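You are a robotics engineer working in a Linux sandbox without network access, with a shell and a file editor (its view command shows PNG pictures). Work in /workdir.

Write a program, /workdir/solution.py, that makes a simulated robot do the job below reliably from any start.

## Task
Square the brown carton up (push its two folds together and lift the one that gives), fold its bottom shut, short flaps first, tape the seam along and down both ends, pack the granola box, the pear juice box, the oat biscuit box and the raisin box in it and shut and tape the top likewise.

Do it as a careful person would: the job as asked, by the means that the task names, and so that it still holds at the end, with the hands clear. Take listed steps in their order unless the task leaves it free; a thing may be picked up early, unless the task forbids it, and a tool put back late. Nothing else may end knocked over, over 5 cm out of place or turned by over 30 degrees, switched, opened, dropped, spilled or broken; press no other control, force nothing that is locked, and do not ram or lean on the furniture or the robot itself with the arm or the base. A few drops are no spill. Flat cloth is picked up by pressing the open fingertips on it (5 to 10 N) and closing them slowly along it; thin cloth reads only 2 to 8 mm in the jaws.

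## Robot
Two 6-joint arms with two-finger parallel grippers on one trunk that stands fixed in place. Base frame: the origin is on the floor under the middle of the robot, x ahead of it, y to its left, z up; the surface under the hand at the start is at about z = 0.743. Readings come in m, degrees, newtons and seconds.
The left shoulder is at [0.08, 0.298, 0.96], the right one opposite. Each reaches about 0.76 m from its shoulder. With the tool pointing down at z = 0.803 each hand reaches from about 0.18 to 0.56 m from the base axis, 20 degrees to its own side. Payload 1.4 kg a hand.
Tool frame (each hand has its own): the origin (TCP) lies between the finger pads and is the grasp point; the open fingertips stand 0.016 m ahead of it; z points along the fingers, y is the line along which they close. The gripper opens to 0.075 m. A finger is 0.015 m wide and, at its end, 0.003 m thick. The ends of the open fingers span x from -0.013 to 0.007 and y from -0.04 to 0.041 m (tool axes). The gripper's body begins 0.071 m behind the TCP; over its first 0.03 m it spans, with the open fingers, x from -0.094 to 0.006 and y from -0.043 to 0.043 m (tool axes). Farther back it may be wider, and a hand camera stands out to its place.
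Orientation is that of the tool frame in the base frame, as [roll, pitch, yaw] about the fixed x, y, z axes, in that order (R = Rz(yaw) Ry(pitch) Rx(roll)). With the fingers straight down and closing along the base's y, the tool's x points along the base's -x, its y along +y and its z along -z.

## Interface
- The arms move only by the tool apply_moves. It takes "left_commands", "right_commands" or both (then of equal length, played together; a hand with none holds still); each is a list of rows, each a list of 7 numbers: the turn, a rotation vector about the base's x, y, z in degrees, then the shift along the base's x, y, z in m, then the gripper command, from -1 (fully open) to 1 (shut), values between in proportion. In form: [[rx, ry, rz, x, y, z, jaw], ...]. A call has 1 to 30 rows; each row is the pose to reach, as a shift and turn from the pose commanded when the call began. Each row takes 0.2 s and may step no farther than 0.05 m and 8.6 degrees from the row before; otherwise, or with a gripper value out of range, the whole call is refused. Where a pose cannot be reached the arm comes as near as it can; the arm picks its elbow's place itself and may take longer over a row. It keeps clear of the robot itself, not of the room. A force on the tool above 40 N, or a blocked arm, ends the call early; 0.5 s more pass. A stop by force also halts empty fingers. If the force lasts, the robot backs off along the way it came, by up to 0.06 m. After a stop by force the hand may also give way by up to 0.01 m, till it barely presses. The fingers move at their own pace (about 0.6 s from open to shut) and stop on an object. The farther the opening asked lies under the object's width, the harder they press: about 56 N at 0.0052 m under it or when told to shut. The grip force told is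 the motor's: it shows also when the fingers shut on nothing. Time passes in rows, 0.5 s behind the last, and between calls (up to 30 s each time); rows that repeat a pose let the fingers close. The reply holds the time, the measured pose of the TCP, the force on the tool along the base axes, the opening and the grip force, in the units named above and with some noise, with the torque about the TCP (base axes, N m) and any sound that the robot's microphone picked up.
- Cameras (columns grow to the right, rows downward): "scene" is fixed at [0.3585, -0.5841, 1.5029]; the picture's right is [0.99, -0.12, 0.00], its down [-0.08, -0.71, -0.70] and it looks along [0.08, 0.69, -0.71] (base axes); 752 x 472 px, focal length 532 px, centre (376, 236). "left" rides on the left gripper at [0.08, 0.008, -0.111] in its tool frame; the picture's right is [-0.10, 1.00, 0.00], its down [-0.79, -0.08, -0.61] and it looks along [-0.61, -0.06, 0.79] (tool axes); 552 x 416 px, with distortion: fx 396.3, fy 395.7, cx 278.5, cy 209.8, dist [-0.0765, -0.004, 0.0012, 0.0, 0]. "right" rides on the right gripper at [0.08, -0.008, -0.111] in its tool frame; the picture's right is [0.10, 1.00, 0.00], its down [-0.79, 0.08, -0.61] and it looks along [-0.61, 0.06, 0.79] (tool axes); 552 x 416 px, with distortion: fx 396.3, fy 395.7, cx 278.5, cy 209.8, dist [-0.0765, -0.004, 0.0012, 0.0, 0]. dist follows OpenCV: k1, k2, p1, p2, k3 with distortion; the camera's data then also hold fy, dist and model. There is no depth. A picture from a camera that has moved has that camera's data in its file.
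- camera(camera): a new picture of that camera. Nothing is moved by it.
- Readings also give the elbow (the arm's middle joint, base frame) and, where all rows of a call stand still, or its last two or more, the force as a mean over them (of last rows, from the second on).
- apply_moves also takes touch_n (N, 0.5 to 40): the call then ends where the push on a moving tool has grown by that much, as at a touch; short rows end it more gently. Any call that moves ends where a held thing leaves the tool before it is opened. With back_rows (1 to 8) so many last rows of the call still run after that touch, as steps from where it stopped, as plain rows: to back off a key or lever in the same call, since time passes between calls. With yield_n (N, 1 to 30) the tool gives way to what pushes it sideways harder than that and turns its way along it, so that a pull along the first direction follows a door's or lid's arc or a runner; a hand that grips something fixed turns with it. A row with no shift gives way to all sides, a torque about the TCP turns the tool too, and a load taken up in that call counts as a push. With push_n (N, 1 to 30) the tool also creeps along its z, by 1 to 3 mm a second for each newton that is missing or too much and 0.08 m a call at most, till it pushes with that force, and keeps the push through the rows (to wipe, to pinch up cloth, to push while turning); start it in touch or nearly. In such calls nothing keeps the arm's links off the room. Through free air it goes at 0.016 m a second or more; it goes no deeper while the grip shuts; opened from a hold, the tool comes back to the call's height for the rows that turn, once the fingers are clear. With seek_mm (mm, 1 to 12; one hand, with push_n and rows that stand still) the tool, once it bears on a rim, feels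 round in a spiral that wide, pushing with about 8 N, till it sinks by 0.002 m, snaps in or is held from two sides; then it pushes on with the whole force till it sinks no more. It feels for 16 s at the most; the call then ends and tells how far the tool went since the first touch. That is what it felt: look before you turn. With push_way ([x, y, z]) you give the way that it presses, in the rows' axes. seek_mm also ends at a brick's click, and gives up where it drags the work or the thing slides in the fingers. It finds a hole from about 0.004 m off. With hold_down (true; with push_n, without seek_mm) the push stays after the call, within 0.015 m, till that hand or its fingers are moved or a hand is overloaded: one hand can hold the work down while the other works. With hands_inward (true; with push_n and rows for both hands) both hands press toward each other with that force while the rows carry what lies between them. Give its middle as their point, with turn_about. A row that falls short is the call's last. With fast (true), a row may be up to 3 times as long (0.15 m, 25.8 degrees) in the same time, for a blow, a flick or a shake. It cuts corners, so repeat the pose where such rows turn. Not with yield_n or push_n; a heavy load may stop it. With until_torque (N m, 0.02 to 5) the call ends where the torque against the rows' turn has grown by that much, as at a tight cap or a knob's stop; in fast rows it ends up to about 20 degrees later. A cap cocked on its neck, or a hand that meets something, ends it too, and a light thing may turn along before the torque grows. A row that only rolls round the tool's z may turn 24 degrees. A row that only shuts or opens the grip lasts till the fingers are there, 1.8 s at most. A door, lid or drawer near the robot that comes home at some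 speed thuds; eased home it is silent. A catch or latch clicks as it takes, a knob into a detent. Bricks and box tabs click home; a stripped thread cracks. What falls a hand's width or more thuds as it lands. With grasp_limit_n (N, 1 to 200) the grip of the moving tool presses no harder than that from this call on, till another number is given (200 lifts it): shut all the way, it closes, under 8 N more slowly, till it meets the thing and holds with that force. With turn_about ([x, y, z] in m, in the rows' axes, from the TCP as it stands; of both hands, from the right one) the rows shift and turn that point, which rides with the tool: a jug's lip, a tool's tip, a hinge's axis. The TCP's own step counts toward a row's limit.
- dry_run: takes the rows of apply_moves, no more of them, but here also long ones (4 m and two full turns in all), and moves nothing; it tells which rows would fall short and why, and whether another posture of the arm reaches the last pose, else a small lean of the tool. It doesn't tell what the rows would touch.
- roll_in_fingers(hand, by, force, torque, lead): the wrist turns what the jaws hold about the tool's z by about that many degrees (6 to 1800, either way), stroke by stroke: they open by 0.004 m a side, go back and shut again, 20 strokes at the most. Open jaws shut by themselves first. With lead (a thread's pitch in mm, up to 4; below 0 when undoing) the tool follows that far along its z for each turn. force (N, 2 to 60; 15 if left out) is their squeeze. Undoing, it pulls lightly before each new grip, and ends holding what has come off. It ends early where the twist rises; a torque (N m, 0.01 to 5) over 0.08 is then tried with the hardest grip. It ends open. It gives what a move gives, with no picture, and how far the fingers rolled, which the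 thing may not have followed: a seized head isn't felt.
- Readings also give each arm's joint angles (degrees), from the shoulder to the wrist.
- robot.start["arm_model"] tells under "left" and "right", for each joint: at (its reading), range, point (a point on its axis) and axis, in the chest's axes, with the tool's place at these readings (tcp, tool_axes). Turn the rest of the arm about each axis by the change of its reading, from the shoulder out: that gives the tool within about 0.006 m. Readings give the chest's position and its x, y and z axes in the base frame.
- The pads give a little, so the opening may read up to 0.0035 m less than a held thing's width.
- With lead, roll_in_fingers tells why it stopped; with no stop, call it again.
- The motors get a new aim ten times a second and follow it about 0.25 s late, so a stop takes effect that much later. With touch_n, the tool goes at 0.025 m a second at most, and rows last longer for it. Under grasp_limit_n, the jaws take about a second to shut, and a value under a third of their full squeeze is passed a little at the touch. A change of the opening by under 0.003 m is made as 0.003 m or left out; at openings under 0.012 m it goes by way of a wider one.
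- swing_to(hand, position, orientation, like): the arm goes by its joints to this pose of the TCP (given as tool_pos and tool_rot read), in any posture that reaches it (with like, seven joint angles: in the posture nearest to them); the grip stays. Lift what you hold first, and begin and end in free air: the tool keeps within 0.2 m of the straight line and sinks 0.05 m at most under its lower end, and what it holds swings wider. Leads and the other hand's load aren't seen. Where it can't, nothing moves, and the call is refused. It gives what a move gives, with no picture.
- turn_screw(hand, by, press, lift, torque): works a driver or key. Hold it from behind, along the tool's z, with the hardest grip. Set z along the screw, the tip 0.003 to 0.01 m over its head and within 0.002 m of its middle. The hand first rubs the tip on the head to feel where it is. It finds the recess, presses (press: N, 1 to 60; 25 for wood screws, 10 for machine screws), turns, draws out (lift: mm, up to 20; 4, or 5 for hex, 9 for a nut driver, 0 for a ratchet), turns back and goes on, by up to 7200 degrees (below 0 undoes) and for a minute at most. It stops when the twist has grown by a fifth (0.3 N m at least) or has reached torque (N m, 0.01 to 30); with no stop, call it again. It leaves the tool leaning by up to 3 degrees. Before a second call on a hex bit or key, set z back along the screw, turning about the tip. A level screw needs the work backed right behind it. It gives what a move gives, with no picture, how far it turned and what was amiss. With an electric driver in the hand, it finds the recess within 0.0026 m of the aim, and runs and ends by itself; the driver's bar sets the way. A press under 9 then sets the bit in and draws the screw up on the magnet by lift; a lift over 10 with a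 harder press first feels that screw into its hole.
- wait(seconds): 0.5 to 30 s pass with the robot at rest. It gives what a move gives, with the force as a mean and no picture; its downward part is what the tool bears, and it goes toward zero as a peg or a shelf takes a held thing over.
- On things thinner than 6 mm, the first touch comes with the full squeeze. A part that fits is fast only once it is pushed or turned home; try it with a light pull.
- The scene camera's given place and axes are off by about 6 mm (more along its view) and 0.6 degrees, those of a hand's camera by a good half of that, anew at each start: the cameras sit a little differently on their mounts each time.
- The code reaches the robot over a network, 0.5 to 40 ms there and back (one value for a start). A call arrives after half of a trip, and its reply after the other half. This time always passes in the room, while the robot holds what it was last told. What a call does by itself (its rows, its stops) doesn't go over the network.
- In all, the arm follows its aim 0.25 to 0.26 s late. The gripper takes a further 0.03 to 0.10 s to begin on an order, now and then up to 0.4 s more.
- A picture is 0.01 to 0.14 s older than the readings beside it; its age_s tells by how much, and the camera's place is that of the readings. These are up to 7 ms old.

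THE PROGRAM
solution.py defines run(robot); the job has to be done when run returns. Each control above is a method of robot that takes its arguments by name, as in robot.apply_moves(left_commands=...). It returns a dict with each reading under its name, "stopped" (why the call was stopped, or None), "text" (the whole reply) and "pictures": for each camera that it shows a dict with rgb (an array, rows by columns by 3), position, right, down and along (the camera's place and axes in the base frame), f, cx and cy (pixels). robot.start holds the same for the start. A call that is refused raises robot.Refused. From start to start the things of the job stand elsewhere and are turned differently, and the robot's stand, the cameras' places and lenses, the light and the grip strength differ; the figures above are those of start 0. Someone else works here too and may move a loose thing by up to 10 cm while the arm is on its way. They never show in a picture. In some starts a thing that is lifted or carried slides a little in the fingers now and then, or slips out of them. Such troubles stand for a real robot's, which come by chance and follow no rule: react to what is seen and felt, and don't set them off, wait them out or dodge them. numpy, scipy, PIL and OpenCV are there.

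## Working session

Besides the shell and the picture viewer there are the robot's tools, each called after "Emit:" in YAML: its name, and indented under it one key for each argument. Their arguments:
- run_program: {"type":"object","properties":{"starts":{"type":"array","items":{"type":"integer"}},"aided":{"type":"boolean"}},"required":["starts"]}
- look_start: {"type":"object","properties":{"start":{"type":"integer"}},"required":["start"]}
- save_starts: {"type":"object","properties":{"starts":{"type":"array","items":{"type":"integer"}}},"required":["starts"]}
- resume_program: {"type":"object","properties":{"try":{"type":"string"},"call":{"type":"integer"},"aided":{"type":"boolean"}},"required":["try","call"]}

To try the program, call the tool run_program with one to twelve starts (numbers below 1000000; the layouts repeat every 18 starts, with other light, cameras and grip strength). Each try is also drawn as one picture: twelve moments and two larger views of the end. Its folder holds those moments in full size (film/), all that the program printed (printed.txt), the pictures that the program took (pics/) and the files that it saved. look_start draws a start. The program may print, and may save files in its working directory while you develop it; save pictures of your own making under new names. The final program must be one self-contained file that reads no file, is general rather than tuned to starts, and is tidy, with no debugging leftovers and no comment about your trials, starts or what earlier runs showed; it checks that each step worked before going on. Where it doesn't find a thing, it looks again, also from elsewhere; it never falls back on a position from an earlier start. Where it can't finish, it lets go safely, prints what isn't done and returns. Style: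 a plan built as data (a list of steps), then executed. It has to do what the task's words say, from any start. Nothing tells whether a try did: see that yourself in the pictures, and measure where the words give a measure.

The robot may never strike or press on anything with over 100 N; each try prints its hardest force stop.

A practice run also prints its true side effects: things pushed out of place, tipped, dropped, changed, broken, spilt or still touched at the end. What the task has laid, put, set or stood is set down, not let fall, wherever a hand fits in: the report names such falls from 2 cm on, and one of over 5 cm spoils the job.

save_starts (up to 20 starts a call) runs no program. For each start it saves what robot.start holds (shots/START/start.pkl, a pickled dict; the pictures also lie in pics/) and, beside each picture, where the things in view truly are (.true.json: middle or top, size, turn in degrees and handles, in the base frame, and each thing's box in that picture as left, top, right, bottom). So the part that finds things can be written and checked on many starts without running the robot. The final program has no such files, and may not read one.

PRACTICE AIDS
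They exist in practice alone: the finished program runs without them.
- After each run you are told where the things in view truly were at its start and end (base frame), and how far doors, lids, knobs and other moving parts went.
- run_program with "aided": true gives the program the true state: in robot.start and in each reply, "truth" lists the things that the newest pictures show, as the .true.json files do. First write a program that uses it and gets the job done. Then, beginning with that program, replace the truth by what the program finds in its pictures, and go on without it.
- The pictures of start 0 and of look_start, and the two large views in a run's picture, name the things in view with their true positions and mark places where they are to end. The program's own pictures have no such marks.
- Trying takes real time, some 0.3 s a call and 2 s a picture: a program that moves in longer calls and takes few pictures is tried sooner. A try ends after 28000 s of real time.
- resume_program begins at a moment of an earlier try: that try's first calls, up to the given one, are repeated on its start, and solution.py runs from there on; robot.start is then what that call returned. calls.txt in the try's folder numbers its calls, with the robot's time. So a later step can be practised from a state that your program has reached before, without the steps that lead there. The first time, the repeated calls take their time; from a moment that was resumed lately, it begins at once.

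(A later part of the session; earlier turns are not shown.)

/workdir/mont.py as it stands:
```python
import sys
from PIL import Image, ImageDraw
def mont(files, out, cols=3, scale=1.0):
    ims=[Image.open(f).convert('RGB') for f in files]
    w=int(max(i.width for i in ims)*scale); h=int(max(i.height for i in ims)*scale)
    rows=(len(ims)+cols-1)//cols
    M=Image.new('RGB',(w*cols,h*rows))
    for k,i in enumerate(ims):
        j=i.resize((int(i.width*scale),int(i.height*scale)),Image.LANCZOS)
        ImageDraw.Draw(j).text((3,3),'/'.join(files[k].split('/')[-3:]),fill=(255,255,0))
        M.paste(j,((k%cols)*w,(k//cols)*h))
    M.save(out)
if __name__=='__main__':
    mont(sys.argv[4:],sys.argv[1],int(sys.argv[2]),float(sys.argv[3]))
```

```bash
cd /workdir && cat show.sh && ./show.sh; cat mk.py; cat dev/harness.py
```

```text
#!/bin/bash
# show.sh [cols scale] : latest run's out.txt + montage of its pictures
d=$(ls -d runs/* | tail -1); echo $d; cut -c1-${W:-260} $d/out.txt
python3 mont.py v/a.png ${1:-4} ${2:-0.65} $(ls $d/pics/*png | grep -v /000 | tail -${N:-12})
runs/044_start8
    oat biscuit box [0.599, 0.143, 0.752] -136.0 0 True
  t=7.3 l [0.596 0.141 0.779] err [-3. -2. -3.] lag [ 0.4  0.2 -0.7 -0.1 -0.8 -0. ] F [0.1, -0.4, 1.5] op 0.0
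  t=8.8 l [0.595 0.142 0.77 ] err [-4. -1.  3.] lag [ 0.5  2.3  0.1  1.1 -0.7 -0. ] F [-1.3, -1.3, 7.4] op 0.0
    oat biscuit box [0.6, 0.143, 0.751] -136.0 0 True
  t=11.2 l [0.563 0.21  0.772] err [9. 1. 5.] lag [ 0.5  1.3  1.1  4.6 -1.1  0.5] F [3.6, -2.0, 4.2] op 0.0
    oat biscuit box [0.569, 0.21, 0.752] -135.0 0 True
    raisin box [0.708, 0.174, 0.749] 159.0 0 True
  t=17.3 l [0.706 0.174 0.776] err [-2.  0.  0.] lag [ 0.1  0.8 -1.  -0.4  0.4  0.1] F [0.5, 0.0, 0.9] op 0.0
  t=18.8 l [0.706 0.174 0.766] err [-2.  0.  5.] lag [0.1 3.7 0.4 4.2 0.4 0. ] F [-3.3, 1.9, 10.4] op 0.0
    raisin box [0.708, 0.174, 0.748] 159.0 0 True
  t=21.3 l [0.652 0.249 0.76 ] err [-6. 13. -1.] lag [-0.2  3.5  1.3  3.4 -0.3  0.3] F [4.5, -1.5, 9.9] op 0.0
    raisin box [0.705, 0.177, 0.749] 159.0 0 True
    pear juice box [0.415, 0.222, 0.755] 74.0 0 True
    pear juice box [0.415, 0.222, 0.755] 74.0 0 True
  t=31.5 l [0.416 0.222 0.762] err [1. 0. 1.] lag [-0.   0.1 -0.7  0.3  0.1 -0.2] F [0.5, 0.5, 1.4] op 0.075
  t=34.6 l [0.416 0.222 0.761] err [1. 0. 0.] lag [-0.1  0.  -0.9  0.4 -0.  -0.2] F [-0.5, 0.5, 1.4] op 0.0464
10.2
  t=36.2 l [0.419 0.222 0.862] err [5. 0. 1.] lag [-0.  -0.3 -0.1  0.3  0.4  0.1] F [0.9, 1.2, -4.0] op 0.0464
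    pear juice box [0.418, 0.222, 0.854] 74.0 0 True
  t=38.8 l [0.413 0.223 0.761] err [-2.  1.  0.] lag [ 0.   0.2 -1.  -0.   0.4  0.1] F [-0.4, 0.5, 1.6] op 0.0464
  t=40.3 l [0.414 0.223 0.761] err [-1.  1.  0.] lag [ 0.   0.2 -1.1  0.3  0.3  0.1] F [-0.4, 0.5, 2.0] op 0.075
    pear juice box [0.413, 0.222, 0.755] 74.0 0 True
    granola box [0.469, 0.092, 0.755] -4.0 0 True
    granola box [0.469, 0.092, 0.755] -4.0 0 True
  t=48.9 l [0.465 0.092 0.759] err [-4.  1. -2.] lag [ 0.4  0.6 -1.2  0.4 -0.1  0.1] F [-1.1, 0.4, 2.1] op 0.075
  t=51.1 l [0.467 0.092 0.76 ] err [-2. -0. -1.] lag [ 0.4  0.6 -0.9  0.4 -0.4 -0.1] F [-0.9, 0.2, 5.0] op 0.0473
27.7
  t=52.6 l [0.469 0.091 0.856] err [ 0. -1. -5.] lag [ 0.3  0.  -0.7  0.9 -0.4 -0.2] F [-0.6, -0.5, -1.8] op 0.0438
    granola box [0.471, 0.094, 0.85] -5.0 1 True
  t=55.2 l [0.465 0.093 0.76 ] err [-4.  1. -1.] lag [ 0.3  0.7 -1.1  0.2 -0.4 -0.2] F [-2.3, 0.7, 1.8] op 0.0438
  t=57.2 l [0.467 0.092 0.76 ] err [-2.  0. -1.] lag [ 0.3  0.7 -1.2  0.6 -0.4 -0.2] F [0.1, -0.4, 2.1] op 0.0748
    granola box [0.468, 0.096, 0.755] -5.0 0 True
== mark end 58.9
import sys,pickle,glob,json,numpy as np
# mk.py exp1,exp2 START | mk.py exp1,exp2 runNo markName  -> solution.py (experiment) + offline reach check; prints the call to resume from
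s=''.join(open(f).read() for f in sorted(glob.glob('src/[a-y]_*.py')))+open('dev/harness.py').read()+''.join(open('dev/%s.py'%e).read() for e in sys.argv[1].split(','))
L=None
if len(sys.argv)>3:
    d=glob.glob('runs/%s*'%sys.argv[2])[0]; n=int(d.split('start')[1])
    L=[x for x in pickle.load(open(d+'/log.pkl','rb')) if x[0]==sys.argv[3]][-1]
    c=[l.split() for l in open(d+'/calls.txt') if l[0].isdigit()]
    print(d,[x[0] for x in c if abs(float(x[1])-L[1])<0.11 and x[3]!='camera'])
    s+='\nSTATE=%r\n'%L[2]
else: n=int(sys.argv[2])
open('solution.py','w').write(s)
import os
if os.environ.get('NOFAKE'): sys.exit()
import solution as S
class Fake:
    Refused=KeyError; fake=1
    def __init__(s):
        s.d=pickle.load(open(f'shots/{n%18}/start.pkl','rb')); s.d['text']='time_s'
        s.d['truth']=sum((json.load(open(f'shots/{n%18}/pics/000_{c}.true.json'))['things'] for c in ('scene','left','right')),[])
        if L: s.d=dict(L[3],pictures=s.d['pictures'],text='time_s')
        s.start=dict(s.d)
    def apply_moves(s,**k):
        for h in S.SIDE:
            if h+'_commands' in k:
                r=k[h+'_commands'][-1]; s.d[h+'_tool_pos']=np.array(s.d[h+'_tool_pos'])+r[3:6]
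                s.d[h+'_tool_rot']=(S.Rotation.from_rotvec(r[:3],degrees=True)*S.Rotation.from_euler('xyz',s.d[h+'_tool_rot'],degrees=True)).as_euler('xyz',degrees=True)
        return dict(s.d)
    def camera(s,**k): return dict(s.d)
    wait=camera
S.run(Fake())
# ---- experiment harness
import pickle as _pk, io as _io, contextlib as _cl, traceback as _tb
np.set_printoptions(precision=3, suppress=True, linewidth=170)
class Spy:
    """logs calls, keeps truth"""
    def __init__(s,api):
        s.api=api; s.Refused=api.Refused; s.start=api.start; s.T={}; s.fresh={}; s.log=[]; s.bot=None; s.verbose=False; s.extra=lambda:None; s.pics=[]
        if 'left_tool_pos' not in s.start: s.start=api.wait(seconds=0.5)
        s.note(s.start); s.t=s.start['time_s']
    def note(s,r):
        s.fresh={x['name']:x for x in r.get('truth') or []}; s.T.update(s.fresh)
    def camera(s,**k):
        r=s.api.camera(**k); s.note(r); s.pics.append((k['camera'],s.t,dict(s.fresh))); return r
    def __getattr__(s,n):
        def f(**k):
            r=getattr(s.api,n)(**k); s.note(r); s.t=r.get('time_s',s.t)
            ex=[l for l in r['text'].split('\n') if not l.startswith(('left_','right_','chest','time_s','left joints','right joints','stops so far'))]
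            if ex: print('   !!',n,ex)
            if n=='apply_moves' and s.verbose:
                for h in SIDE:
                    if h+'_commands' in k:
                        a=s.bot.arms[h]; R=Rotation.from_euler('xyz',r[h+'_tool_rot'],degrees=True).as_matrix(); p=vec(*r[h+'_tool_pos']); q=inverse(h,p,R)[0]; p=p+R@a.aim.point
                        print('  t=%.1f'%s.t,h[0],p,'err',((p-a.aim.p)*1000).round(),'lag',(inverse(h,a.command.p,a.command.R)[0]-a.drag-q).round(1),'F',r[h+'_wrist_force'],'op',r[h+'_opening'])
            return r
        return f
def mark(b,name):
    b.api.log.append((name,b.api.t,_pk.dumps(({h:{k:(vars(v) if isinstance(v,Aim) else v) for k,v in vars(a).items()} for h,a in b.arms.items()},b.api.T,b.api.extra())),{k:v for k,v in b.reply.items() if k!='pictures'})); print('== mark',name,b.api.t)
def angles(b,*cams):
    T={}
    for c in cams or ('scene',): b.picture(c); T.update(b.api.fresh)
    o=['%s=%g'%(''.join(w[0] for w in n.split()[2:]),round(t['now'])) for n,t in sorted(T.items()) if 'now' in t and abs(t['now'])>1.5 and 'back wall' not in n]
    W=[T[n] for n in ('brown carton right wall','brown carton left wall','brown carton back wall') if n in T]
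    print(' '.join(o),'|',*([W[0]['name'][13],W[0]['centre'],'axis',W[0]['axis']] if W else []))
def run(api):
    spy=Spy(api); b=Robot(spy); spy.bot=b; f=_io.StringIO(); b.saved=None
    if 'STATE' in globals():
        A,T,b.saved=_pk.loads(STATE); spy.T={**T,**spy.T}
        for h in A:
            for k,v in A[h].items(): setattr(b.arms[h],k,Aim(**v) if isinstance(v,dict) else v)
    with _cl.redirect_stdout(f):
        try: main(b)
        except Exception: print(''.join(_tb.format_exc().splitlines(True)[-12:]))
        mark(b,'end')
    if type(api).__name__=='Fake': print(f.getvalue()[-700:] if 'Error' in f.getvalue() or 'Failed' in f.getvalue() else 'kinematics ok'); return
    open('out.txt','w').write(f.getvalue()); _pk.dump(spy.log,open('log.pkl','wb')); _pk.dump(spy.pics,open('pics.pkl','wb'))
```

```bash
cd /workdir && cat src/a_geometry.py src/b_arm.py
```

```text
import copy
import math
from dataclasses import dataclass, field, replace

import cv2
import numpy as np
from scipy import linalg, ndimage, optimize
from scipy.spatial.transform import Rotation


class Failed(Exception):
    """A step did not work."""


# ---------------------------------------------------------------- geometry

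def vec(*values):
    return np.array(values, float)


ZERO, EX, EY, UP = vec(0, 0, 0), vec(1, 0, 0), vec(0, 1, 0), vec(0, 0, 1)


def unit(v):
    return np.asarray(v, float) / np.linalg.norm(v)


def sin(degrees):
    return math.sin(math.radians(degrees))


def cos(degrees):
    return math.cos(math.radians(degrees))


def heading(v):
    return math.degrees(math.atan2(v[1], v[0]))


def wrap(degrees, period=360):
    return (degrees + period / 2) % period - period / 2


def Rx(a):
    c, s = cos(a), sin(a)
    return np.array([[1, 0, 0], [0, c, -s], [0, s, c]])


def Ry(a):
    c, s = cos(a), sin(a)
    return np.array([[c, 0, s], [0, 1, 0], [-s, 0, c]])


def Rz(a):
    c, s = cos(a), sin(a)
    return np.array([[c, -s, 0], [s, c, 0], [0, 0, 1]])


def from_rotvec(degrees):
    return Rotation.from_rotvec(degrees, degrees=True).as_matrix()


def to_rotvec(R):
    return Rotation.from_matrix(R).as_rotvec(degrees=True)


@dataclass
class Block:
    """A cuboid: its middle, its axes and its edge lengths."""
    centre: np.ndarray
    R: np.ndarray
    size: np.ndarray

    def distance(self, points):
        d = np.abs((points - self.centre) @ self.R) - self.size / 2
        return np.linalg.norm(np.maximum(d, 0), axis=-1) + np.minimum(d.max(-1), 0)


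# ---------------------------------------------------------------- the arms

SIDE = {'left': 1.0, 'right': -1.0}
OTHER = {'left': 'right', 'right': 'left'}
UPPER_ARM, FOREARM, FOREARM_BEND, WRIST = 0.264, 0.2523, 13.76, 0.074
WRIST_TO_TCP = vec(0.044, 0, 0.1665)
Q_MIN, Q_MAX = vec(-148, -88, 20, -88, -88, -118), vec(173, 118, 175, 88, 88, 118)
STIFFNESS = vec(80, 80, 80, 10, 10, 10)            # N m per radian
FRICTION = vec(0.3, 0.95, 1.1, 0.6, 0.6, 0.45)     # degrees by which a joint trails
FULL_OPENING = 0.075
TIP = vec(-0.003, 0, 0.016)                        # between the fingertips, in the tool frame
TRUNK = Block(vec(-0.05, 0, 0.766), np.eye(3), vec(0.40, 0.84, 0.20))


def arm_base(hand):
    return vec(0.06, 0.3 * SIDE[hand], 0.96)


def joint_places(hand, q):
    """Shoulder, elbow, both wrist joints and the tool's axes for joint angles q."""
    A = Rz(q[0])
    shoulder = arm_base(hand) + 0.02 * A[:, 0]
    fore, pitch = q[1] + q[2] - FOREARM_BEND, q[1] + q[2] + q[3]
    elbow = shoulder + UPPER_ARM * (sin(q[1]) * A[:, 0] + cos(q[1]) * UP)
    wrist = elbow + FOREARM * (sin(fore) * A[:, 0] + cos(fore) * UP)
    B = A @ Ry(pitch)
    return shoulder, elbow, wrist, wrist + WRIST * B[:, 2], B @ Rx(q[4]) @ Rz(q[5])


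def forward(hand, q):
    *_, knuckle, R = joint_places(hand, q)
    return knuckle + R @ WRIST_TO_TCP, R


def inverse(hand, p, R):
    """Joint angles for a tool pose, and how many degrees they stay inside their range."""
    c = p - R @ WRIST_TO_TCP - arm_base(hand)
    azimuth = heading(c)
    M = Rz(-azimuth) @ R
    yaw = -math.degrees(math.asin(min(1, max(-1, M[1, 2]))))
    pitch = (heading((M[2, 2], M[0, 2])) + 30) % 360 - 30
    out, up = math.hypot(c[0], c[1]) - 0.02 - WRIST * sin(pitch), c[2] - WRIST * cos(pitch)
    span = math.hypot(out, up)
    k = (span ** 2 - UPPER_ARM ** 2 - FOREARM ** 2) / (2 * UPPER_ARM * FOREARM)
    bend = math.degrees(math.acos(min(1, max(-1, k))))
    shoulder = heading((up, out)) - heading((UPPER_ARM + FOREARM * cos(bend), FOREARM * sin(bend)))
    elbow = bend + FOREARM_BEND
    q = vec(azimuth, shoulder, elbow, pitch - shoulder - elbow, yaw, heading((M[1, 1], M[1, 0])))
    return q, min(np.min(q - Q_MIN), np.min(Q_MAX - q), (UPPER_ARM + FOREARM - span) * 600)


def lean_for(hand, q, force, point):
    """How far the soft joints must be aimed past q to exert a force at a point of the tool."""
    shoulder, elbow, wrist, knuckle, R = joint_places(hand, q)
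    at = knuckle + R @ (WRIST_TO_TCP + point)
    across = Rz(q[0])[:, 1]
    axes = np.array([UP, across, across, across, R @ Rz(-q[5])[:, 0], R[:, 2]])
    places = np.array([arm_base(hand), shoulder, elbow, wrist, knuckle, knuckle])
    return np.degrees(np.cross(axes, at - places) @ force / STIFFNESS)


def hand_balls(opening):
    """Balls (x, y, z, radius) that cover the hand and its camera, in the tool frame."""
    half = opening / 2
    paired = np.array([(-0.003, half + 0.001, 0.009, 0.008), (-0.010, half + 0.003, -0.012, 0.013),
                       (-0.020, 0.7 * half + 0.008, -0.038, 0.020),
                       (-0.016, 0.021, -0.082, 0.024), (-0.071, 0.021, -0.086, 0.024)])
    single = [(-0.044, 0, -0.125, 0.036), (0.082, 0, -0.122, 0.027), (0.03, 0, -0.13, 0.014)]
    return np.vstack([paired, paired * vec(1, -1, 1, 1), single])


def arm_balls(hand, q, tool_balls):
    """Centres and radii of the balls that cover an arm; those of the tool come first."""
    shoulder, elbow, wrist, knuckle, R = joint_places(hand, q)
    links = [knuckle, wrist, *(wrist + (elbow - wrist) * k for k in (0.25, 0.5, 0.75, 1.0)),
             *(elbow + (shoulder - elbow) * k for k in (0.3, 0.6))]
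    centres = np.vstack([knuckle + (tool_balls[:, :3] + WRIST_TO_TCP) @ R.T, links])
    return centres, np.r_[tool_balls[:, 3], 0.05, 0.045, 0.04, 0.04, 0.045, 0.055, 0.045, 0.045]


@dataclass
class Aim:
    """Where a point of the tool is to be, how the tool is turned and what force it exerts there."""
    p: np.ndarray
    R: np.ndarray
    force: np.ndarray = field(default_factory=ZERO.copy)
    point: np.ndarray = field(default_factory=TIP.copy)

    @property
    def tcp(self):
        return self.p - self.R @ self.point

    def shifted(self, by, force=ZERO):
        return replace(self, p=self.p + by, force=force)

    def toward(self, goal, share):
        start = self.tcp + self.R @ goal.point
        return Aim(start + (goal.p - start) * share,
                   from_rotvec(to_rotvec(goal.R @ self.R.T) * share) @ self.R,
                   self.force + (goal.force - self.force) * share, goal.point)

    def rows_to(self, goal, step, turn):
        shift = np.linalg.norm(goal.p - self.tcp - self.R @ goal.point)
        angle = np.linalg.norm(to_rotvec(goal.R @ self.R.T))
        return max(1, math.ceil(max(shift / step, angle / turn, np.linalg.norm(goal.force - self.force) / 4) - 1e-6))


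class Arm:
    """What is known of one arm: its aim, its last command and what it carries."""

    def __init__(self, hand):
        self.hand = hand
        self.opening = FULL_OPENING
        self.weight, self.weight_at, self.load_balls = 0.0, ZERO, np.zeros((0, 4))
        self.aim = self.q = self.command = self.drag = self.trim = None

    def start_from(self, p, R):
        self.aim = self.command = Aim(p, R, point=ZERO)
        self.q = inverse(self.hand, p, R)[0]
        self.drag, self.trim = np.zeros(6), np.zeros(6)

    def tool_balls(self):
        return np.vstack([hand_balls(self.opening), self.load_balls])

    def slack(self, aim):
        return inverse(self.hand, aim.tcp, aim.R)[1]

    def solve(self, aim):
        q, slack = inverse(self.hand, aim.tcp, aim.R)
        if slack < 1:
            raise Failed(f'the {self.hand} hand cannot reach {aim.p.round(3)} (joints {q.round()})')
        return q

    def commands(self, path):
        """Poses to command so that the soft, sticky joints follow a path of aims."""
        joints = [self.solve(aim) for aim in path]
        result = []
        for aim, q, ahead in zip(path, joints, joints[1:] + joints[-1:]):
            self.drag = np.clip(self.drag + 6 * (q - self.q), -FRICTION, FRICTION)
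            self.aim, self.q = aim, q
            lean = lean_for(self.hand, q, aim.force, aim.point) + lean_for(self.hand, q, self.weight * UP, self.weight_at)
            lead = (ahead - q) * vec(0, 0, 0, 0.6, 0.6, 0.6)
            target = np.clip(q + self.drag + self.trim + lean + lead, Q_MIN + 1, Q_MAX - 1)
            result.append(Aim(*forward(self.hand, target), point=ZERO))
        return result


class Robot:
    """Moves both arms along lines, with forces, and round obstacles."""

    def __init__(self, api):
        self.api = api
        self.reply = api.start
        self.random = np.random.default_rng(0)
        self.arms = {hand: Arm(hand) for hand in SIDE}
        for hand, arm in self.arms.items():
            arm.start_from(*self.pose(hand))

    def pose(self, hand):
        R = Rotation.from_euler('xyz', self.reply[hand + '_tool_rot'], degrees=True).as_matrix()
        return vec(*self.reply[hand + '_tool_pos']), R

    def place(self, hand, point=TIP):
        p, R = self.pose(hand)
        return p + R @ point

    def aim(self, hand):
        return self.arms[hand].aim

    def opening(self, hand):
        return self.reply[hand + '_opening']

    def picture(self, camera):
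        return self.api.camera(camera=camera)['pictures'][camera]

    def play(self, paths, rest=1, **options):
        """Follow one aim a row with each hand in paths; raises Failed where the robot stops short."""
        count = max(map(len, paths.values())) + rest
        marks = {}
        for hand, path in paths.items():
            arm = self.arms[hand]
            marks[hand] = [arm.command] + arm.commands(path + path[-1:] * (count - len(path)))
        rows = {hand: [] for hand in paths}
        for i in range(count):
            parts = max(m[i].rows_to(m[i + 1], 0.048, 8.4) for m in marks.values())
            for hand, m in marks.items():
                rows[hand] += [m[i].toward(m[i + 1], (k + 1) / parts) for k in range(parts)]
        for first in range(0, max(map(len, rows.values())), 30):
            call = {}
            for hand in paths:
                arm, chunk = self.arms[hand], rows[hand][first:first + 30]
                jaw = 1 - 2 * arm.opening / FULL_OPENING
                call[hand + '_commands'] = [
                    np.r_[to_rotvec(row.R @ arm.command.R.T), row.p - arm.command.p, jaw].tolist() for row in chunk]
                arm.command = chunk[-1]
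            self.reply = self.api.apply_moves(**call, **options)
            if self.reply['stopped'] or 'out of reach' in self.reply['text']:
                reason = self.reply['stopped'] or 'a pose was out of reach'
                self.take_bearings()
                raise Failed(f'the arms stopped short: {reason}')

    def take_bearings(self):
        """After a stop, make the measured poses the commanded ones."""
        for hand, arm in self.arms.items():
            arm.start_from(*self.pose(hand))
            try:
                self.reply = self.api.swing_to(hand=hand, position=self.reply[hand + '_tool_pos'],
                                               orientation=self.reply[hand + '_tool_rot'])
            except self.api.Refused:
                pass

    def move(self, step=0.035, turn=7.0, rest=1, **routes):
        """Go on straight lines through one aim or a list of aims per hand; the hands keep in step."""
        routes = {hand: [self.aim(hand)] + (r if isinstance(r, list) else [r]) for hand, r in routes.items()}
        legs = max(map(len, routes.values()))
        routes = {hand: r + r[-1:] * (legs - len(r)) for hand, r in routes.items()}
        paths = {hand: [] for hand in routes}
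        for i in range(legs - 1):
            count = max(r[i].rows_to(r[i + 1], step, turn) for r in routes.values())
            for hand, r in routes.items():
                paths[hand] += [r[i].toward(r[i + 1], (k + 1) / count) for k in range(count)]
        self.play(paths, rest)

    def grip(self, limit=200, **openings):
        for hand, opening in openings.items():
            self.arms[hand].opening = opening
        self.play({hand: [self.aim(hand)] for hand in openings}, rest=3, grasp_limit_n=limit)

    def settle(self, *hands):
        """Take out what the joints still miss of their aim; the tools must be in free air."""
        for hand in hands:
            arm = self.arms[hand]
            arm.trim = np.clip(arm.trim + 0.9 * (arm.q - inverse(hand, *self.pose(hand))[0]), -4, 4)
        self.play({hand: [self.aim(hand)] for hand in hands}, rest=2)

    def room(self, hand, obstacles):
        """A function that gives the arm's least distance from everything else, for joint angles q."""
        tool, other = self.arms[hand].tool_balls(), self.arms[OTHER[hand]]
        their_centres, their_radii = arm_balls(other.hand, other.q, other.tool_balls())
        foot = Block(arm_base(hand) - 0.03 * UP, np.eye(3), vec(0.13, 0.13, 0.16))

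        def distance(q):
            centres, radii = arm_balls(hand, q, tool)
            gaps = [np.min(block.distance(centres) - radii) for block in [TRUNK, *obstacles]]
            between = np.linalg.norm(centres[:, None] - their_centres, axis=-1) - their_radii - radii[:, None]
            return min(*gaps, between.min() - 0.01, np.min((foot.distance(centres) - radii)[:len(tool) + 2]))
        return distance

    def route(self, hand, goal, obstacles, clearance=0.025):
        """Joint angles that lead to the goal with room to spare, by way of up to two corners."""
        distance, start = self.room(hand, obstacles), self.arms[hand].q
        at_start, at_goal = distance(start), distance(goal)
        sweep = vec(8, 7, 6, 4, 3, 2) / 1000

        def clear(a, b):
            count = int(np.linalg.norm((b - a) * sweep) / 0.015) + 2
            for share in self.random.permutation(np.linspace(0, 1, count)):
                q = a + (b - a) * share
                needed = min(clearance, at_start - 0.003 + 0.1 * np.linalg.norm((q - start) * sweep),
                             at_goal - 0.003 + 0.1 * np.linalg.norm((q - goal) * sweep))
                if distance(q) < needed:
                    return False
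            return True

        if clear(start, goal):
            return [start, goal]
        from_start, from_goal = [start], [goal]
        for spread in np.linspace(8, 70, 900):
            share = self.random.uniform()
            q = np.clip(start + (goal - start) * share + self.random.normal(0, spread, 6) * vec(.6, .6, .7, 1, 1, 1),
                        Q_MIN + vec(60, 30, 18, 4, 4, 4), Q_MAX - vec(80, 20, 14, 4, 4, 4))
            if distance(q) < clearance:
                continue
            if clear(start, q):
                from_start.append(q)
                for other in from_goal[:8]:
                    if clear(q, other):
                        return [start, q, other, goal]
            elif clear(q, goal):
                from_goal.append(q)
                for other in from_start[1:8]:
                    if clear(other, q):
                        return [start, other, q, goal]
        raise Failed(f'the {hand} arm finds no free way')

    def travel(self, hand, goal, obstacles, opening=None):
        """Go to an aim through free air."""
        arm = self.arms[hand]
        final = arm.opening if opening is None else opening
        arm.opening, arm.trim = max(arm.opening, final), np.zeros(6)
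        corners = self.route(hand, arm.solve(goal), obstacles)
        arm.opening, path = final, []
        for a, b in zip(corners, corners[1:]):
            count = math.ceil(np.max(np.abs(b - a) / vec(5, 6, 7, 7, 7, 8)))
            path += [Aim(*forward(hand, a + (b - a) * (k + 1) / count), point=ZERO) for k in range(count)]
        self.play({hand: path[:-1] + [goal]})
```

```bash
cd /workdir && cat src/c_view.py src/d_things.py
```

```text
# ---------------------------------------------------------------- pictures

# Outlines of the two fingers in the left hand's picture, shut and fully open.
FINGERS_SHUT = np.array([[(283, 160), (268, 205), (190, 315), (185, 350), (292, 350)],
                         [(283, 160), (298, 205), (378, 315), (392, 350), (288, 350)]])
FINGERS_OPEN = np.array([[(175, 180), (148, 215), (40, 325), (25, 350), (182, 350)],
                         [(387, 160), (420, 200), (530, 290), (552, 350), (405, 350)]])
TO_TONES = np.array([[0.35, 0.45, 0.2], [1, -1, 0], [0, 1, -1]], np.float32)


class View:
    """A picture with its camera. Its tones are logarithms: brightness, red over green, green over blue."""

    def __init__(self, camera, picture, opening=0.0, balls=None):
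        self.camera, self.balls = camera, balls
        self.place = vec(*picture['position'])
        self.axes = np.stack([unit(picture[k]) for k in ('right', 'down', 'along')], axis=1)
        self.focal = vec(picture['f'], picture.get('fy', picture['f']))
        self.middle = vec(picture['cx'], picture['cy']) - 0.5
        self.k1, self.k2 = picture.get('dist', (0, 0))[:2]
        smooth = cv2.GaussianBlur(np.asarray(picture['rgb'], np.float32), (0, 0), 0.8)
        self.tones = np.log(smooth + 10) @ TO_TONES.T
        self.free = np.ones(smooth.shape[:2], np.uint8)
        if camera in SIDE:
            self.free[342:] = 0
            for finger in FINGERS_SHUT + (FINGERS_OPEN - FINGERS_SHUT) * opening / FULL_OPENING:
                outline = np.int32([(278 + (u - 278) * SIDE[camera], v) for u, v in finger])
                cv2.fillPoly(self.free, [outline], 0)
                cv2.polylines(self.free, [outline], True, 0, 26)

    def pose(self, error):
        """The camera's place and axes with an error (turn, shift; in its own axes) taken into account."""
        pivot = vec(0, -0.005, 0.137) * (self.camera in SIDE)
        axes = self.axes @ from_rotvec(error[:3])
        return self.place + self.axes @ (pivot + error[3:]) - axes @ pivot, axes

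    def correct(self, error):
        self.place, self.axes = self.pose(error)

    def project(self, points, error=None):
        place, axes = (self.place, self.axes) if error is None else self.pose(error)
        local = (points - place) @ axes
        xy = local[..., :2] / np.maximum(local[..., 2:], 0.01)
        r = np.minimum(np.sum(xy ** 2, axis=-1, keepdims=True), 2.5)
        return self.middle + self.focal * xy * (1 + self.k1 * r + self.k2 * r * r)

    def at_height(self, pixels, z):
        """Where the rays through pixels meet a level plane."""
        xy = seen = (pixels - self.middle) / self.focal
        for _ in range(4):
            r = np.sum(xy ** 2, axis=-1, keepdims=True)
            xy = seen / (1 + self.k1 * r + self.k2 * r * r)
        rays = xy @ self.axes[:, :2].T + self.axes[:, 2]
        return self.place + rays * (z - self.place[2]) / np.minimum(rays[..., 2:], -0.02)

    def shows(self, points):
        """Which points lie in the picture and are not hidden by the robot."""
        flat = points.reshape(-1, 3)
        u, v = np.rint(np.clip(self.project(flat), -9, 9999)).astype(int).T
        rows, columns = self.free.shape
        shown = (u > 2) & (v > 2) & (u < columns - 3) & (v < rows - 3)
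        shown[shown] = self.free[v[shown], u[shown]]
        if self.balls is not None:
            rays, centres = flat[shown] - self.place, self.balls[:, :3] - self.place
            length = np.linalg.norm(rays, axis=1, keepdims=True)
            along = rays / length @ centres.T
            hit = np.sum(centres ** 2, axis=1) - along ** 2 < (self.balls[:, 3] + 0.012) ** 2
            shown[shown] = ~np.any(hit & (along > 0) & (along < length), axis=1)
        return shown.reshape(points.shape[:-1])


def sample(image, pixels):
    return cv2.remap(image, np.float32(pixels), None, cv2.INTER_LINEAR, borderMode=cv2.BORDER_REPLICATE)


def panel(corner, side, other_side):
    return np.array([corner, corner + side, corner + side + other_side, corner + other_side])


def behind(panels, eye, points, margin=0.004):
    """Which points are hidden from the eye by one of the rectangular panels."""
    corner, a, b = panels[:, 0], panels[:, 1] - panels[:, 0], panels[:, 3] - panels[:, 0]
    normal, rays = np.cross(a, b), points - eye
    share = np.sum((corner - eye) * normal, axis=1) / (rays @ normal.T + 1e-15)
    hit = eye + rays[:, None] * share[..., None] - corner
    inside = [np.abs(np.sum(hit * side, axis=-1) / np.sum(side * side, axis=-1) - 0.5) < 0.5 for side in (a, b)]
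    ahead = (1 - share) * np.linalg.norm(rays, axis=1, keepdims=True) > margin
    return np.any(inside[0] & inside[1] & (share > 0) & ahead, axis=1)


class Edges:
    """Short pieces of the panels' edges that a view shows, each with the steps in tone found across it."""

    def __init__(self, view, panels, error, likeness, reach):
        self.view = view
        starts, ends = panels.reshape(-1, 3), np.roll(panels, -1, axis=1).reshape(-1, 3)
        length = np.linalg.norm(view.project(starts, error) - view.project(ends, error), axis=1)
        count = np.clip(np.rint(length / 20), 1, 9).astype(int) * (length > 7)
        edge = np.repeat(np.arange(len(count)), count)
        share = np.concatenate([(np.arange(n) + 0.5) / max(n, 1) for n in count])
        spread = share[:, None] + np.linspace(-0.4, 0.4, 7) / count[edge, None]
        points = starts[edge, None] + (ends - starts)[edge, None] * spread[..., None]
        moved = copy.copy(view)
        moved.correct(error)
        probes = points[:, ::3].reshape(-1, 3)
        seen = (moved.shows(probes) & ~behind(panels, moved.place, probes)).reshape(-1, 3).all(axis=1)
        middles = points[:, 3]
        twin = np.triu(np.linalg.norm(middles[:, None] - middles, axis=-1) < 0.003, 1)
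        seen &= ~np.any(twin & seen[:, None], axis=0)
        self.edge, self.share = edge[seen], share[seen]
        self.normal, self.found, self.weight = np.zeros((0, 2)), np.zeros((0, 4)), np.zeros((0, 4))
        if seen.any():
            self.search(moved.project(points[seen]), moved.project(panels.mean(axis=1))[self.edge // 4], likeness, reach)

    def search(self, pixels, inner, likeness, reach):
        way = pixels[:, -1] - pixels[:, 0]
        normal = way[:, ::-1] * (1, -1) / np.linalg.norm(way, axis=1, keepdims=True)
        self.normal = normal * np.where(np.sum(normal * (pixels[:, 3] - inner), axis=1) < 0, -1, 1)[:, None]
        offsets = np.arange(-reach - 4, reach + 5)
        grid = (pixels[:, :, None] + self.normal[:, None, None] * offsets[:, None]).reshape(-1, len(offsets), 2)
        tones = sample(self.view.tones, grid).reshape(len(pixels), 7, -1, 3).mean(axis=1)
        free = sample(self.view.free, grid).reshape(len(pixels), 7, -1).min(axis=1)[:, 4:-4]
        step = np.linalg.norm((tones[:, 4:-2] + tones[:, 5:-1] - tones[:, 2:-4] - tones[:, 1:-5]) * (0.5, 1, 1), axis=-1)
        before, here, after = step[:, :-2], step[:, 1:-1], step[:, 2:]
        weight = (here > before) * (here >= after) * free * here ** 2 / (here ** 2 + 0.16 ** 2)
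        weight = weight * (0.15 + 0.85 * likeness(tones[:, 1:-7]))
        exact = offsets[4:-4] + np.clip(0.5 * (after - before) / np.maximum(2 * here - before - after, 1e-6), -0.5, 0.5)
        best = np.argsort(-weight, axis=1)[:, :4]
        self.weight = np.take_along_axis(weight, best, axis=1)
        self.found = np.take_along_axis(exact, best, axis=1) + np.sum(pixels[:, 3] * self.normal, axis=1, keepdims=True)

    def expected(self, panels, error):
        start, end = panels.reshape(-1, 3)[self.edge], np.roll(panels, -1, axis=1).reshape(-1, 3)[self.edge]
        return np.sum(self.view.project(start + (end - start) * self.share[:, None], error) * self.normal, axis=1)


@dataclass
class Fit:
    values: np.ndarray      # the model's parameters
    errors: np.ndarray      # the pose error of each view
    support: float          # the share of the expected edges that were found
    evidence: float         # how many pieces of edge were found


def agree(slopes, found, weight, trials, blurs):
    """Pull trial solutions toward the nearest steps in tone; gives the best one and how well each piece fits."""
    for blur in blurs:
        miss = found - (trials @ slopes.T)[..., None]
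        match = weight * np.exp(-0.5 * (miss / blur) ** 2)
        total = match.sum(axis=-1)
        score = np.log(0.25 + np.minimum(total, 1)).sum(axis=1) - 0.5 * np.sum(trials ** 2, axis=1)
        keep = np.argsort(-score)[:24]
        trust = match[keep] / (0.25 + total[keep, :, None]) / blur ** 2
        normal = (slopes.T * trust.sum(axis=-1)[:, None]) @ slopes + np.eye(slopes.shape[1])
        trials = np.linalg.solve(normal, (np.sum(trust * found, axis=-1) @ slopes)[..., None])[..., 0]
    return trials[0], np.minimum(total[keep[0]], 1)


def fit_model(views, model, start, doubt, view_doubt, likeness):
    """Fit model(values) -> panels to the edges in views, along with the views' own pose errors.

    doubt is the standard deviation of each value; view_doubt maps unit unknowns to the views' errors.
    """
    count = len(start)
    scale = linalg.block_diag(np.diag(doubt), view_doubt)
    origin = np.r_[start, np.zeros(6 * len(views))]
    nudges = np.r_[np.asarray(doubt) * 0.01 + 1e-9, np.tile(np.repeat([0.01, 1e-4], 3), len(views))]
    unknown, match = np.zeros(scale.shape[1]), np.zeros(1)
    for reach, tries, blurs in ((36, 500, (9, 8, 7, 6, 5, 4, 3, 2.5, 2, 2)), (14, 60, (5, 4, 3, 2, 1.5, 1.5)),
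                                (5, 0, (2, 1.5, 1.5))):
        x = origin + scale @ unknown
        panels, errors = model(x[:count]), x[count:].reshape(-1, 6)
        edges = [Edges(view, panels, error, likeness, reach) for view, error in zip(views, errors)]
        now = [e.expected(panels, error) for e, error in zip(edges, errors)]
        if sum(map(len, now)) < 4:
            return Fit(x[:count], errors, 0.0, 0.0)
        nudged = [model(x[:count] + nudge) for nudge in np.diag(nudges[:count])]
        by_value = np.vstack([np.array([e.expected(p, error) - n for p in nudged]).T
                              for e, error, n in zip(edges, errors, now)])
        by_error = linalg.block_diag(*[np.array([e.expected(panels, error + d) - n for d in np.diag(nudges[-6:])]).T
                                       for e, error, n in zip(edges, errors, now)])
        slopes = np.hstack([by_value, by_error]) / nudges @ scale
        found = np.vstack([e.found for e in edges]) + (slopes @ unknown - np.concatenate(now))[:, None]
        scatter = np.random.default_rng(0).normal(0, reach / 36, (tries, len(unknown)))
        unknown, match = agree(slopes, found, np.vstack([e.weight for e in edges]),
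                               np.vstack([unknown, unknown + scatter]), blurs)
    x = origin + scale @ unknown
    return Fit(x[:count], x[count:].reshape(-1, 6), float(match.mean()), float(match.sum()))

# ---------------------------------------------------------------- the things and how they look

LENGTH, WIDTH, HEIGHT, FLAP = 0.244, 0.174, 0.101, 0.085     # the carton, between its creases
CARD = 0.0035
FLAT, GUN, LEAFLET = 'flat carton', 'tape gun', 'leaflet'
BOXES = ['granola box', 'pear juice box', 'oat biscuit box', 'raisin box']
SIZE = {'granola box': vec(0.095, 0.055, 0.036), 'pear juice box': vec(0.09, 0.05, 0.036),
        'oat biscuit box': vec(0.10, 0.052, 0.03), 'raisin box': vec(0.07, 0.048, 0.024),
        FLAT: vec(0.41, 0.27, 0.013), GUN: vec(0.307, 0.125, 0.058), LEAFLET: vec(0.42, 0.193, 0.265)}
# Parts of the gun as it lies on its side: x runs from the handle to the head, y toward the roll.
HANDLE, HANDLE_SIZE = vec(-0.09, -0.0185, 0.029), vec(0.125, 0.022, 0.026)
ROLL, ROLL_RADIUS, HUB_RADIUS = vec(0.032, 0.0075, 0.029), 0.055, 0.037
ROLLER, ROLLER_RADIUS = vec(0.141, -0.05, 0.029), 0.0125
# Lowest and highest tones, measured from the tone of the table.
COLOUR = {'table': [(-0.45, -0.06, -0.075), (0.3, 0.075, 0.1)],
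          'card': [(-1.9, 0.08, 0.05), (0.0, 0.36, 0.5)],
          FLAT: [(-0.85, 0.11, 0.12), (-0.1, 0.27, 0.38)],
          GUN: [(-2, 0.5, -0.18), (0.3, 2, 0.2)],
          'granola box': [(-2, 0.2, 0.66), (0.3, 0.6, 2)],
          'pear juice box': [(-2, -1, 0.1), (0.3, -0.16, 2)],
          'oat biscuit box': [(-2, -1, -1), (0.3, -0.15, -0.32)],
          'raisin box': [(-2, 0.22, -1.2), (0.3, 1.2, -0.24)]}


def looks_like(name, tones):
    low, high = COLOUR[name]
    return np.all((tones > low) & (tones < high), axis=-1)


def cuboid(block):
    """The top and the four sides of a block."""
    x, y, z = (block.R * block.size).T
    low = block.centre - (x + y + z) / 2
    return np.array([panel(low + z, x, y), panel(low, x, z), panel(low, y, z), panel(low + y, x, z), panel(low + x, y, z)])


def rim(centre, radius):
    """A level circle, made of narrow panels."""
    corners = [centre + 1.01 * radius * Rz(a)[:, 0] for a in np.linspace(0, 360, 17)]
    return np.array([panel(a, b - a, 0.0005 * np.cross(UP, unit(b - a))) for a, b in zip(corners, corners[1:])])


@dataclass
class Thing:
    """Something that lies on the table; place is the middle of its underside."""
    name: str
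    place: np.ndarray
    yaw: float

    def at(self, local):
        return self.place + local @ Rz(self.yaw).T

    def blocks(self):
        size, R = SIZE[self.name], Rz(self.yaw)
        if self.name == GUN:
            return [Block(self.at(HANDLE), R, HANDLE_SIZE), Block(self.at(ROLL), R, vec(0.1, 0.1, 0.058)),
                    Block(self.at(ROLLER + vec(-0.025, 0.015, 0)), R, vec(0.075, 0.055, 0.058))]
        if self.name == LEAFLET:
            return [Block(self.at(vec(0, -0.02, 0.13)), R @ Rx(-30), vec(0.42, 0.01, 0.305)),
                    Block(self.at(vec(0, 0.04, 0.07)), R, vec(0.36, 0.11, 0.14))]
        return [Block(self.at(UP * size / 2), R, size)]

    def panels(self):
        if self.name == FLAT:
            return self.at(np.array([panel(vec(-0.205, -0.132, 0.007), vec(0.166, 0, 0.005), 0.264 * EY),
                                     panel(vec(-0.033, -0.1355, 0.013), 0.236 * EX, 0.271 * EY)]))
        if self.name == LEAFLET:
            return self.at(panel(vec(-0.21, -0.0965, 0.003), 0.42 * EX, vec(0, 0.153, 0.26)))[None]
        if self.name == GUN:
            rims = [rim(self.at(ROLL + 0.025 * UP), radius) for radius in (ROLL_RADIUS, HUB_RADIUS)]
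            return np.concatenate([cuboid(self.blocks()[0]), *rims])
        return cuboid(self.blocks()[0])

    def covers(self, points, margin=0.0):
        """Which points of the plan lie on the thing's coloured parts."""
        local = ((points - self.place) @ Rz(self.yaw))[..., :2]
        if self.name == GUN:
            return (np.all(np.abs(local - HANDLE[:2]) < HANDLE_SIZE[:2] / 2 + 0.005 + margin, axis=-1)
                    | (np.linalg.norm(local - ROLL[:2], axis=-1) < HUB_RADIUS + margin))
        return np.all(np.abs(local) < SIZE[self.name][:2] / 2 + margin, axis=-1)


CELL = 0.005
PLAN = np.stack(np.meshgrid(np.arange(-0.1, 1.15, CELL), np.arange(-1.0, 0.9, CELL), 0.0, indexing='ij'), axis=-1)[:, :, 0]


def top_view(views, name, z):
    """For each cell of the plan at height z, the share of the views that see a colour there, and their number."""
    cells = PLAN + z * UP
    votes, count = np.zeros((2, *PLAN.shape[:2]), np.float32)
    for view in views:
        shown = view.shows(cells)
        votes += shown * looks_like(name, sample(view.tones, view.project(cells)))
        count += shown
    return votes / np.maximum(count, 1), count


def best_overlay(name, inside, around, z, yaws):
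    """The thing laid where its outline best separates the map `inside` from the map `around`."""
    half = int(np.linalg.norm(SIZE[name][:2]) / 2 / CELL) + 6
    local = PLAN[:2 * half + 1, :2 * half + 1] - PLAN[half, half]
    results = []
    for yaw in yaws:
        thing = Thing(name, ZERO, yaw)
        body = thing.covers(local)
        border = thing.covers(local, 0.025) & ~body
        score = (cv2.filter2D(inside, -1, np.float32(body / body.sum() - 0.5 * border / border.sum()))
                 + cv2.filter2D(around, -1, np.float32(0.5 * border / border.sum() - 0.5 * body / body.sum())))
        results.append((score.max(), Thing(name, PLAN.reshape(-1, 3)[score.argmax()] + z * UP, yaw)))
    return max(results, key=lambda result: result[0])


def table_top(evidence, z):
    """The rectangle of the plan that holds the most evidence of being table."""
    points, weights = PLAN[::2, ::2].reshape(-1, 3), evidence[::2, ::2].ravel()
    marks, results = np.arange(-1.5, 1.5, 0.01), []
    for yaw in range(-44, 46):
        local = points @ Rz(yaw)
        middle = np.average(local, axis=0, weights=weights > 0.5)
        spans = [(middle[0] - 0.15, middle[0] + 0.05), None]
        for axis in (1, 0, 1):
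            band = (local[:, 1 - axis] > spans[1 - axis][0]) & (local[:, 1 - axis] < spans[1 - axis][1])
            total = np.r_[0, np.cumsum(np.histogram(local[band, axis], marks, weights=weights[band] - 0.02)[0])]
            end = np.argmax(total - np.minimum.accumulate(total))
            begin = end - np.argmin(total[end::-1])
            spans[axis] = marks[begin], marks[end]
        results.append((total[end] - total[begin], yaw, np.array(spans + [(z - 0.2, z)])))
    _, yaw, spans = max(results, key=lambda result: result[0])
    return Block(Rz(yaw) @ spans.mean(axis=1), Rz(yaw), spans[:, 1] - spans[:, 0])


def patches(view, name, z):
    """Patches of a box's colour that lie on the table: (area, pixel, whether all of it is in view), largest first."""
    mask = cv2.morphologyEx(np.uint8(looks_like(name, view.tones)) * view.free, cv2.MORPH_OPEN, np.ones((2, 2)))
    count, labels = cv2.connectedComponents(cv2.dilate(mask, np.ones((11, 11))))
    found, table = [], looks_like('table', view.tones)
    for label in np.argsort(-np.bincount(labels[mask > 0], minlength=count))[:min(count - 1, 6)]:
        hull = cv2.convexHull(np.argwhere((labels == label) & (mask > 0))[:, ::-1])[:, 0]
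        ground = view.at_height(hull, z)
        area = cv2.contourArea(np.float32(ground[:, :2]))
        ring = ground.mean(axis=0) + np.array([Rz(a)[:, 0] for a in range(0, 360, 10)]) * 0.085
        on_table = sample(np.uint8(table), view.project(ring)[None])[0][view.shows(ring)]
        if 0.0006 < area < 0.016 and on_table.sum() > 0.25 * len(on_table) and ground[:, 0].mean() < 0.95:
            whole = view.shows(view.at_height(hull + 3 * np.sign(hull - hull.mean(axis=0)), z)).all()
            found.append((area, (hull.min(axis=0) + hull.max(axis=0)) / 2, whole))
    return sorted(found, key=lambda patch: -patch[0])


class Eyes:
    """The three cameras, with what has been learnt of their colour cast and their pose errors."""

    def __init__(self):
        self.white = {camera: np.zeros(3, np.float32) for camera in ('scene', *SIDE)}
        self.error = {camera: np.zeros(6) for camera in self.white}

    def adjust(self, view):
        view.tones -= self.white[view.camera]
        view.correct(self.error[view.camera])
        return view

    @staticmethod
    def doubt(views, shared=0.0):
        """Each view's pose is a little off on its own; `shared` adds the error that a camera has in all its views."""
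        own = [np.repeat((1.6, 0.003) if view.camera in SIDE else (0.15, 0.002), 3) for view in views]
        columns = [np.diag(np.concatenate(own))]
        for camera in sorted({view.camera for view in views}) if shared else ():
            size = shared * np.repeat((3.0, 0.002) if camera in SIDE else (0.45, 0.0045), 3)
            columns.append(np.vstack([np.diag(size) * (view.camera == camera) for view in views]))
        return np.hstack(columns)

    def learn_white(self, views, z):
        cells = PLAN[80:170:2, 100:260:2].reshape(-1, 3) + z * UP
        for camera in self.white:
            tones = np.vstack([sample(view.tones, view.project(cells)[None])[0][view.shows(cells)]
                               for view in views if view.camera == camera])
            if len(tones) > 100:
                low, high = np.percentile(tones[:, 0], (78, 96))
                self.white[camera] = np.median(tones[(tones[:, 0] >= low) & (tones[:, 0] <= high)], axis=0)
        for view in views:
            view.tones -= self.white[view.camera]

    def align_on_boxes(self, views, z):
        """Rough places of the boxes, and rough errors of the views, from the middles of their colours."""
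        sightings = [(i, name, *found[0][1:]) for i, view in enumerate(views) for name in BOXES
                     if (found := patches(view, name, z + 0.02))]
        names = [name for name in BOXES if any(s[1] == name for s in sightings)]
        first = [np.median([views[i].at_height(pixel, z + 0.02)[:2] for i, n, pixel, _ in sightings if n == name], axis=0)
                 for name in names]
        doubt = self.doubt(views, 1.0)

        def split(x):
            return (dict(zip(names, np.c_[x[doubt.shape[1]:].reshape(-1, 2), [z] * len(names)])),
                    (doubt @ x[:doubt.shape[1]]).reshape(-1, 6))

        def misses(x):
            places, errors = split(x)
            off = np.array([(views[i].project(places[name] + 0.02 * UP, errors[i]) - pixel) / (4 if whole else 20)
                            for i, name, pixel, whole in sightings]).ravel()
            return np.r_[off / (1 + off ** 2 / 4) ** 0.35, x[:doubt.shape[1]]]

        start = np.r_[np.zeros(doubt.shape[1]), np.ravel(first)]
        return split(optimize.least_squares(misses, start, x_scale='jac', max_nfev=15).x)

    def fit_things(self, views, things, spread=(0.01, 4.0), rise=0.001, shared=0.0):
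        """Things moved to where their edges are seen; they rise or sink together."""
        def moved(x):
            return [Thing(t.name, t.place + vec(dx, dy, x[0]), t.yaw + turn)
                    for t, (dx, dy, turn) in zip(things, x[1:].reshape(-1, 3))]

        fit = fit_model(views, lambda x: np.concatenate([t.panels() for t in moved(x)]), np.zeros(1 + 3 * len(things)),
                        [rise] + [spread[0], spread[0], spread[1]] * len(things), self.doubt(views, shared),
                        lambda tones: ~looks_like('table', np.maximum(tones, (-0.4, -9, -9))))
        return moved(fit.values), fit

    def best_of(self, views, guesses, spread):
        results = [self.fit_things(views, [guess], spread) for guess in guesses]
        things, fit = max(results, key=lambda result: result[1].evidence * result[1].support)
        return things[0], fit

    def survey(self, views, z):
        """Everything on the table, and the table's outline; learns the cameras' errors on the way."""
        self.learn_white(views, z)
        places, rough = self.align_on_boxes(views, z)
        for view, error in zip(views, rough):
            view.correct(error)
        things = []
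        for name, place in places.items():
            near = sorted((v for v in views if v.shows(place)), key=lambda v: np.linalg.norm(v.place - place))[:4]
            if near:
                things.append(self.best_of(near, [Thing(name, place, yaw) for yaw in range(0, 180, 30)], (0.008, 10))[0])
        bare = top_view(views, 'table', z)[0]
        score, flat = best_overlay(FLAT, top_view(views, FLAT, z + 0.01)[0], bare, z, range(-160, 20, 4))
        if score > 0.5:
            things.append(self.best_of(views, [flat, replace(flat, yaw=flat.yaw + 180)], (0.01, 3))[0])
        if not things:
            return {}, None
        things, fit = self.fit_things(views, things, (0.005, 2), 0.006, 0.3)
        z = things[0].place[2]
        for view, error in zip(views, fit.errors):
            view.correct(error)
        for camera in self.error:
            self.error[camera] = np.mean([e for v, e in zip(views, rough + fit.errors) if v.camera == camera], axis=0)
        bare, seen = top_view(views, 'table', z)
        score, gun = best_overlay(GUN, top_view(views, GUN, z + 0.047)[0], 0 * bare, z, range(0, 360, 6))
        if score > 0.3:
            things.append(self.best_of(views, [gun], (0.008, 5))[0])
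        known = np.any([thing.covers(PLAN, 0.0 if thing.name == FLAT else 0.03) for thing in things], axis=0)
        table = table_top(np.where(known, 0.3, (2 * bare - 1) * np.minimum(seen, 2) / 2), z)
        strange = np.float32((1 - bare) * (seen > 0) * ~known * (table.distance(PLAN + table.centre * UP) < -0.015))
        score, leaflet = best_overlay(LEAFLET, strange, bare, z, heading(table.R[:, 0]) - vec(82, 90, 98))
        if score > 0.2:
            guesses = [replace(leaflet, place=leaflet.at(vec(x, y, 0))) for x in (-0.06, 0, 0.06) for y in (-0.04, 0)]
            things.append(self.best_of(views, guesses, (0.02, 5))[0])
        return {thing.name: thing for thing in things}, table
```

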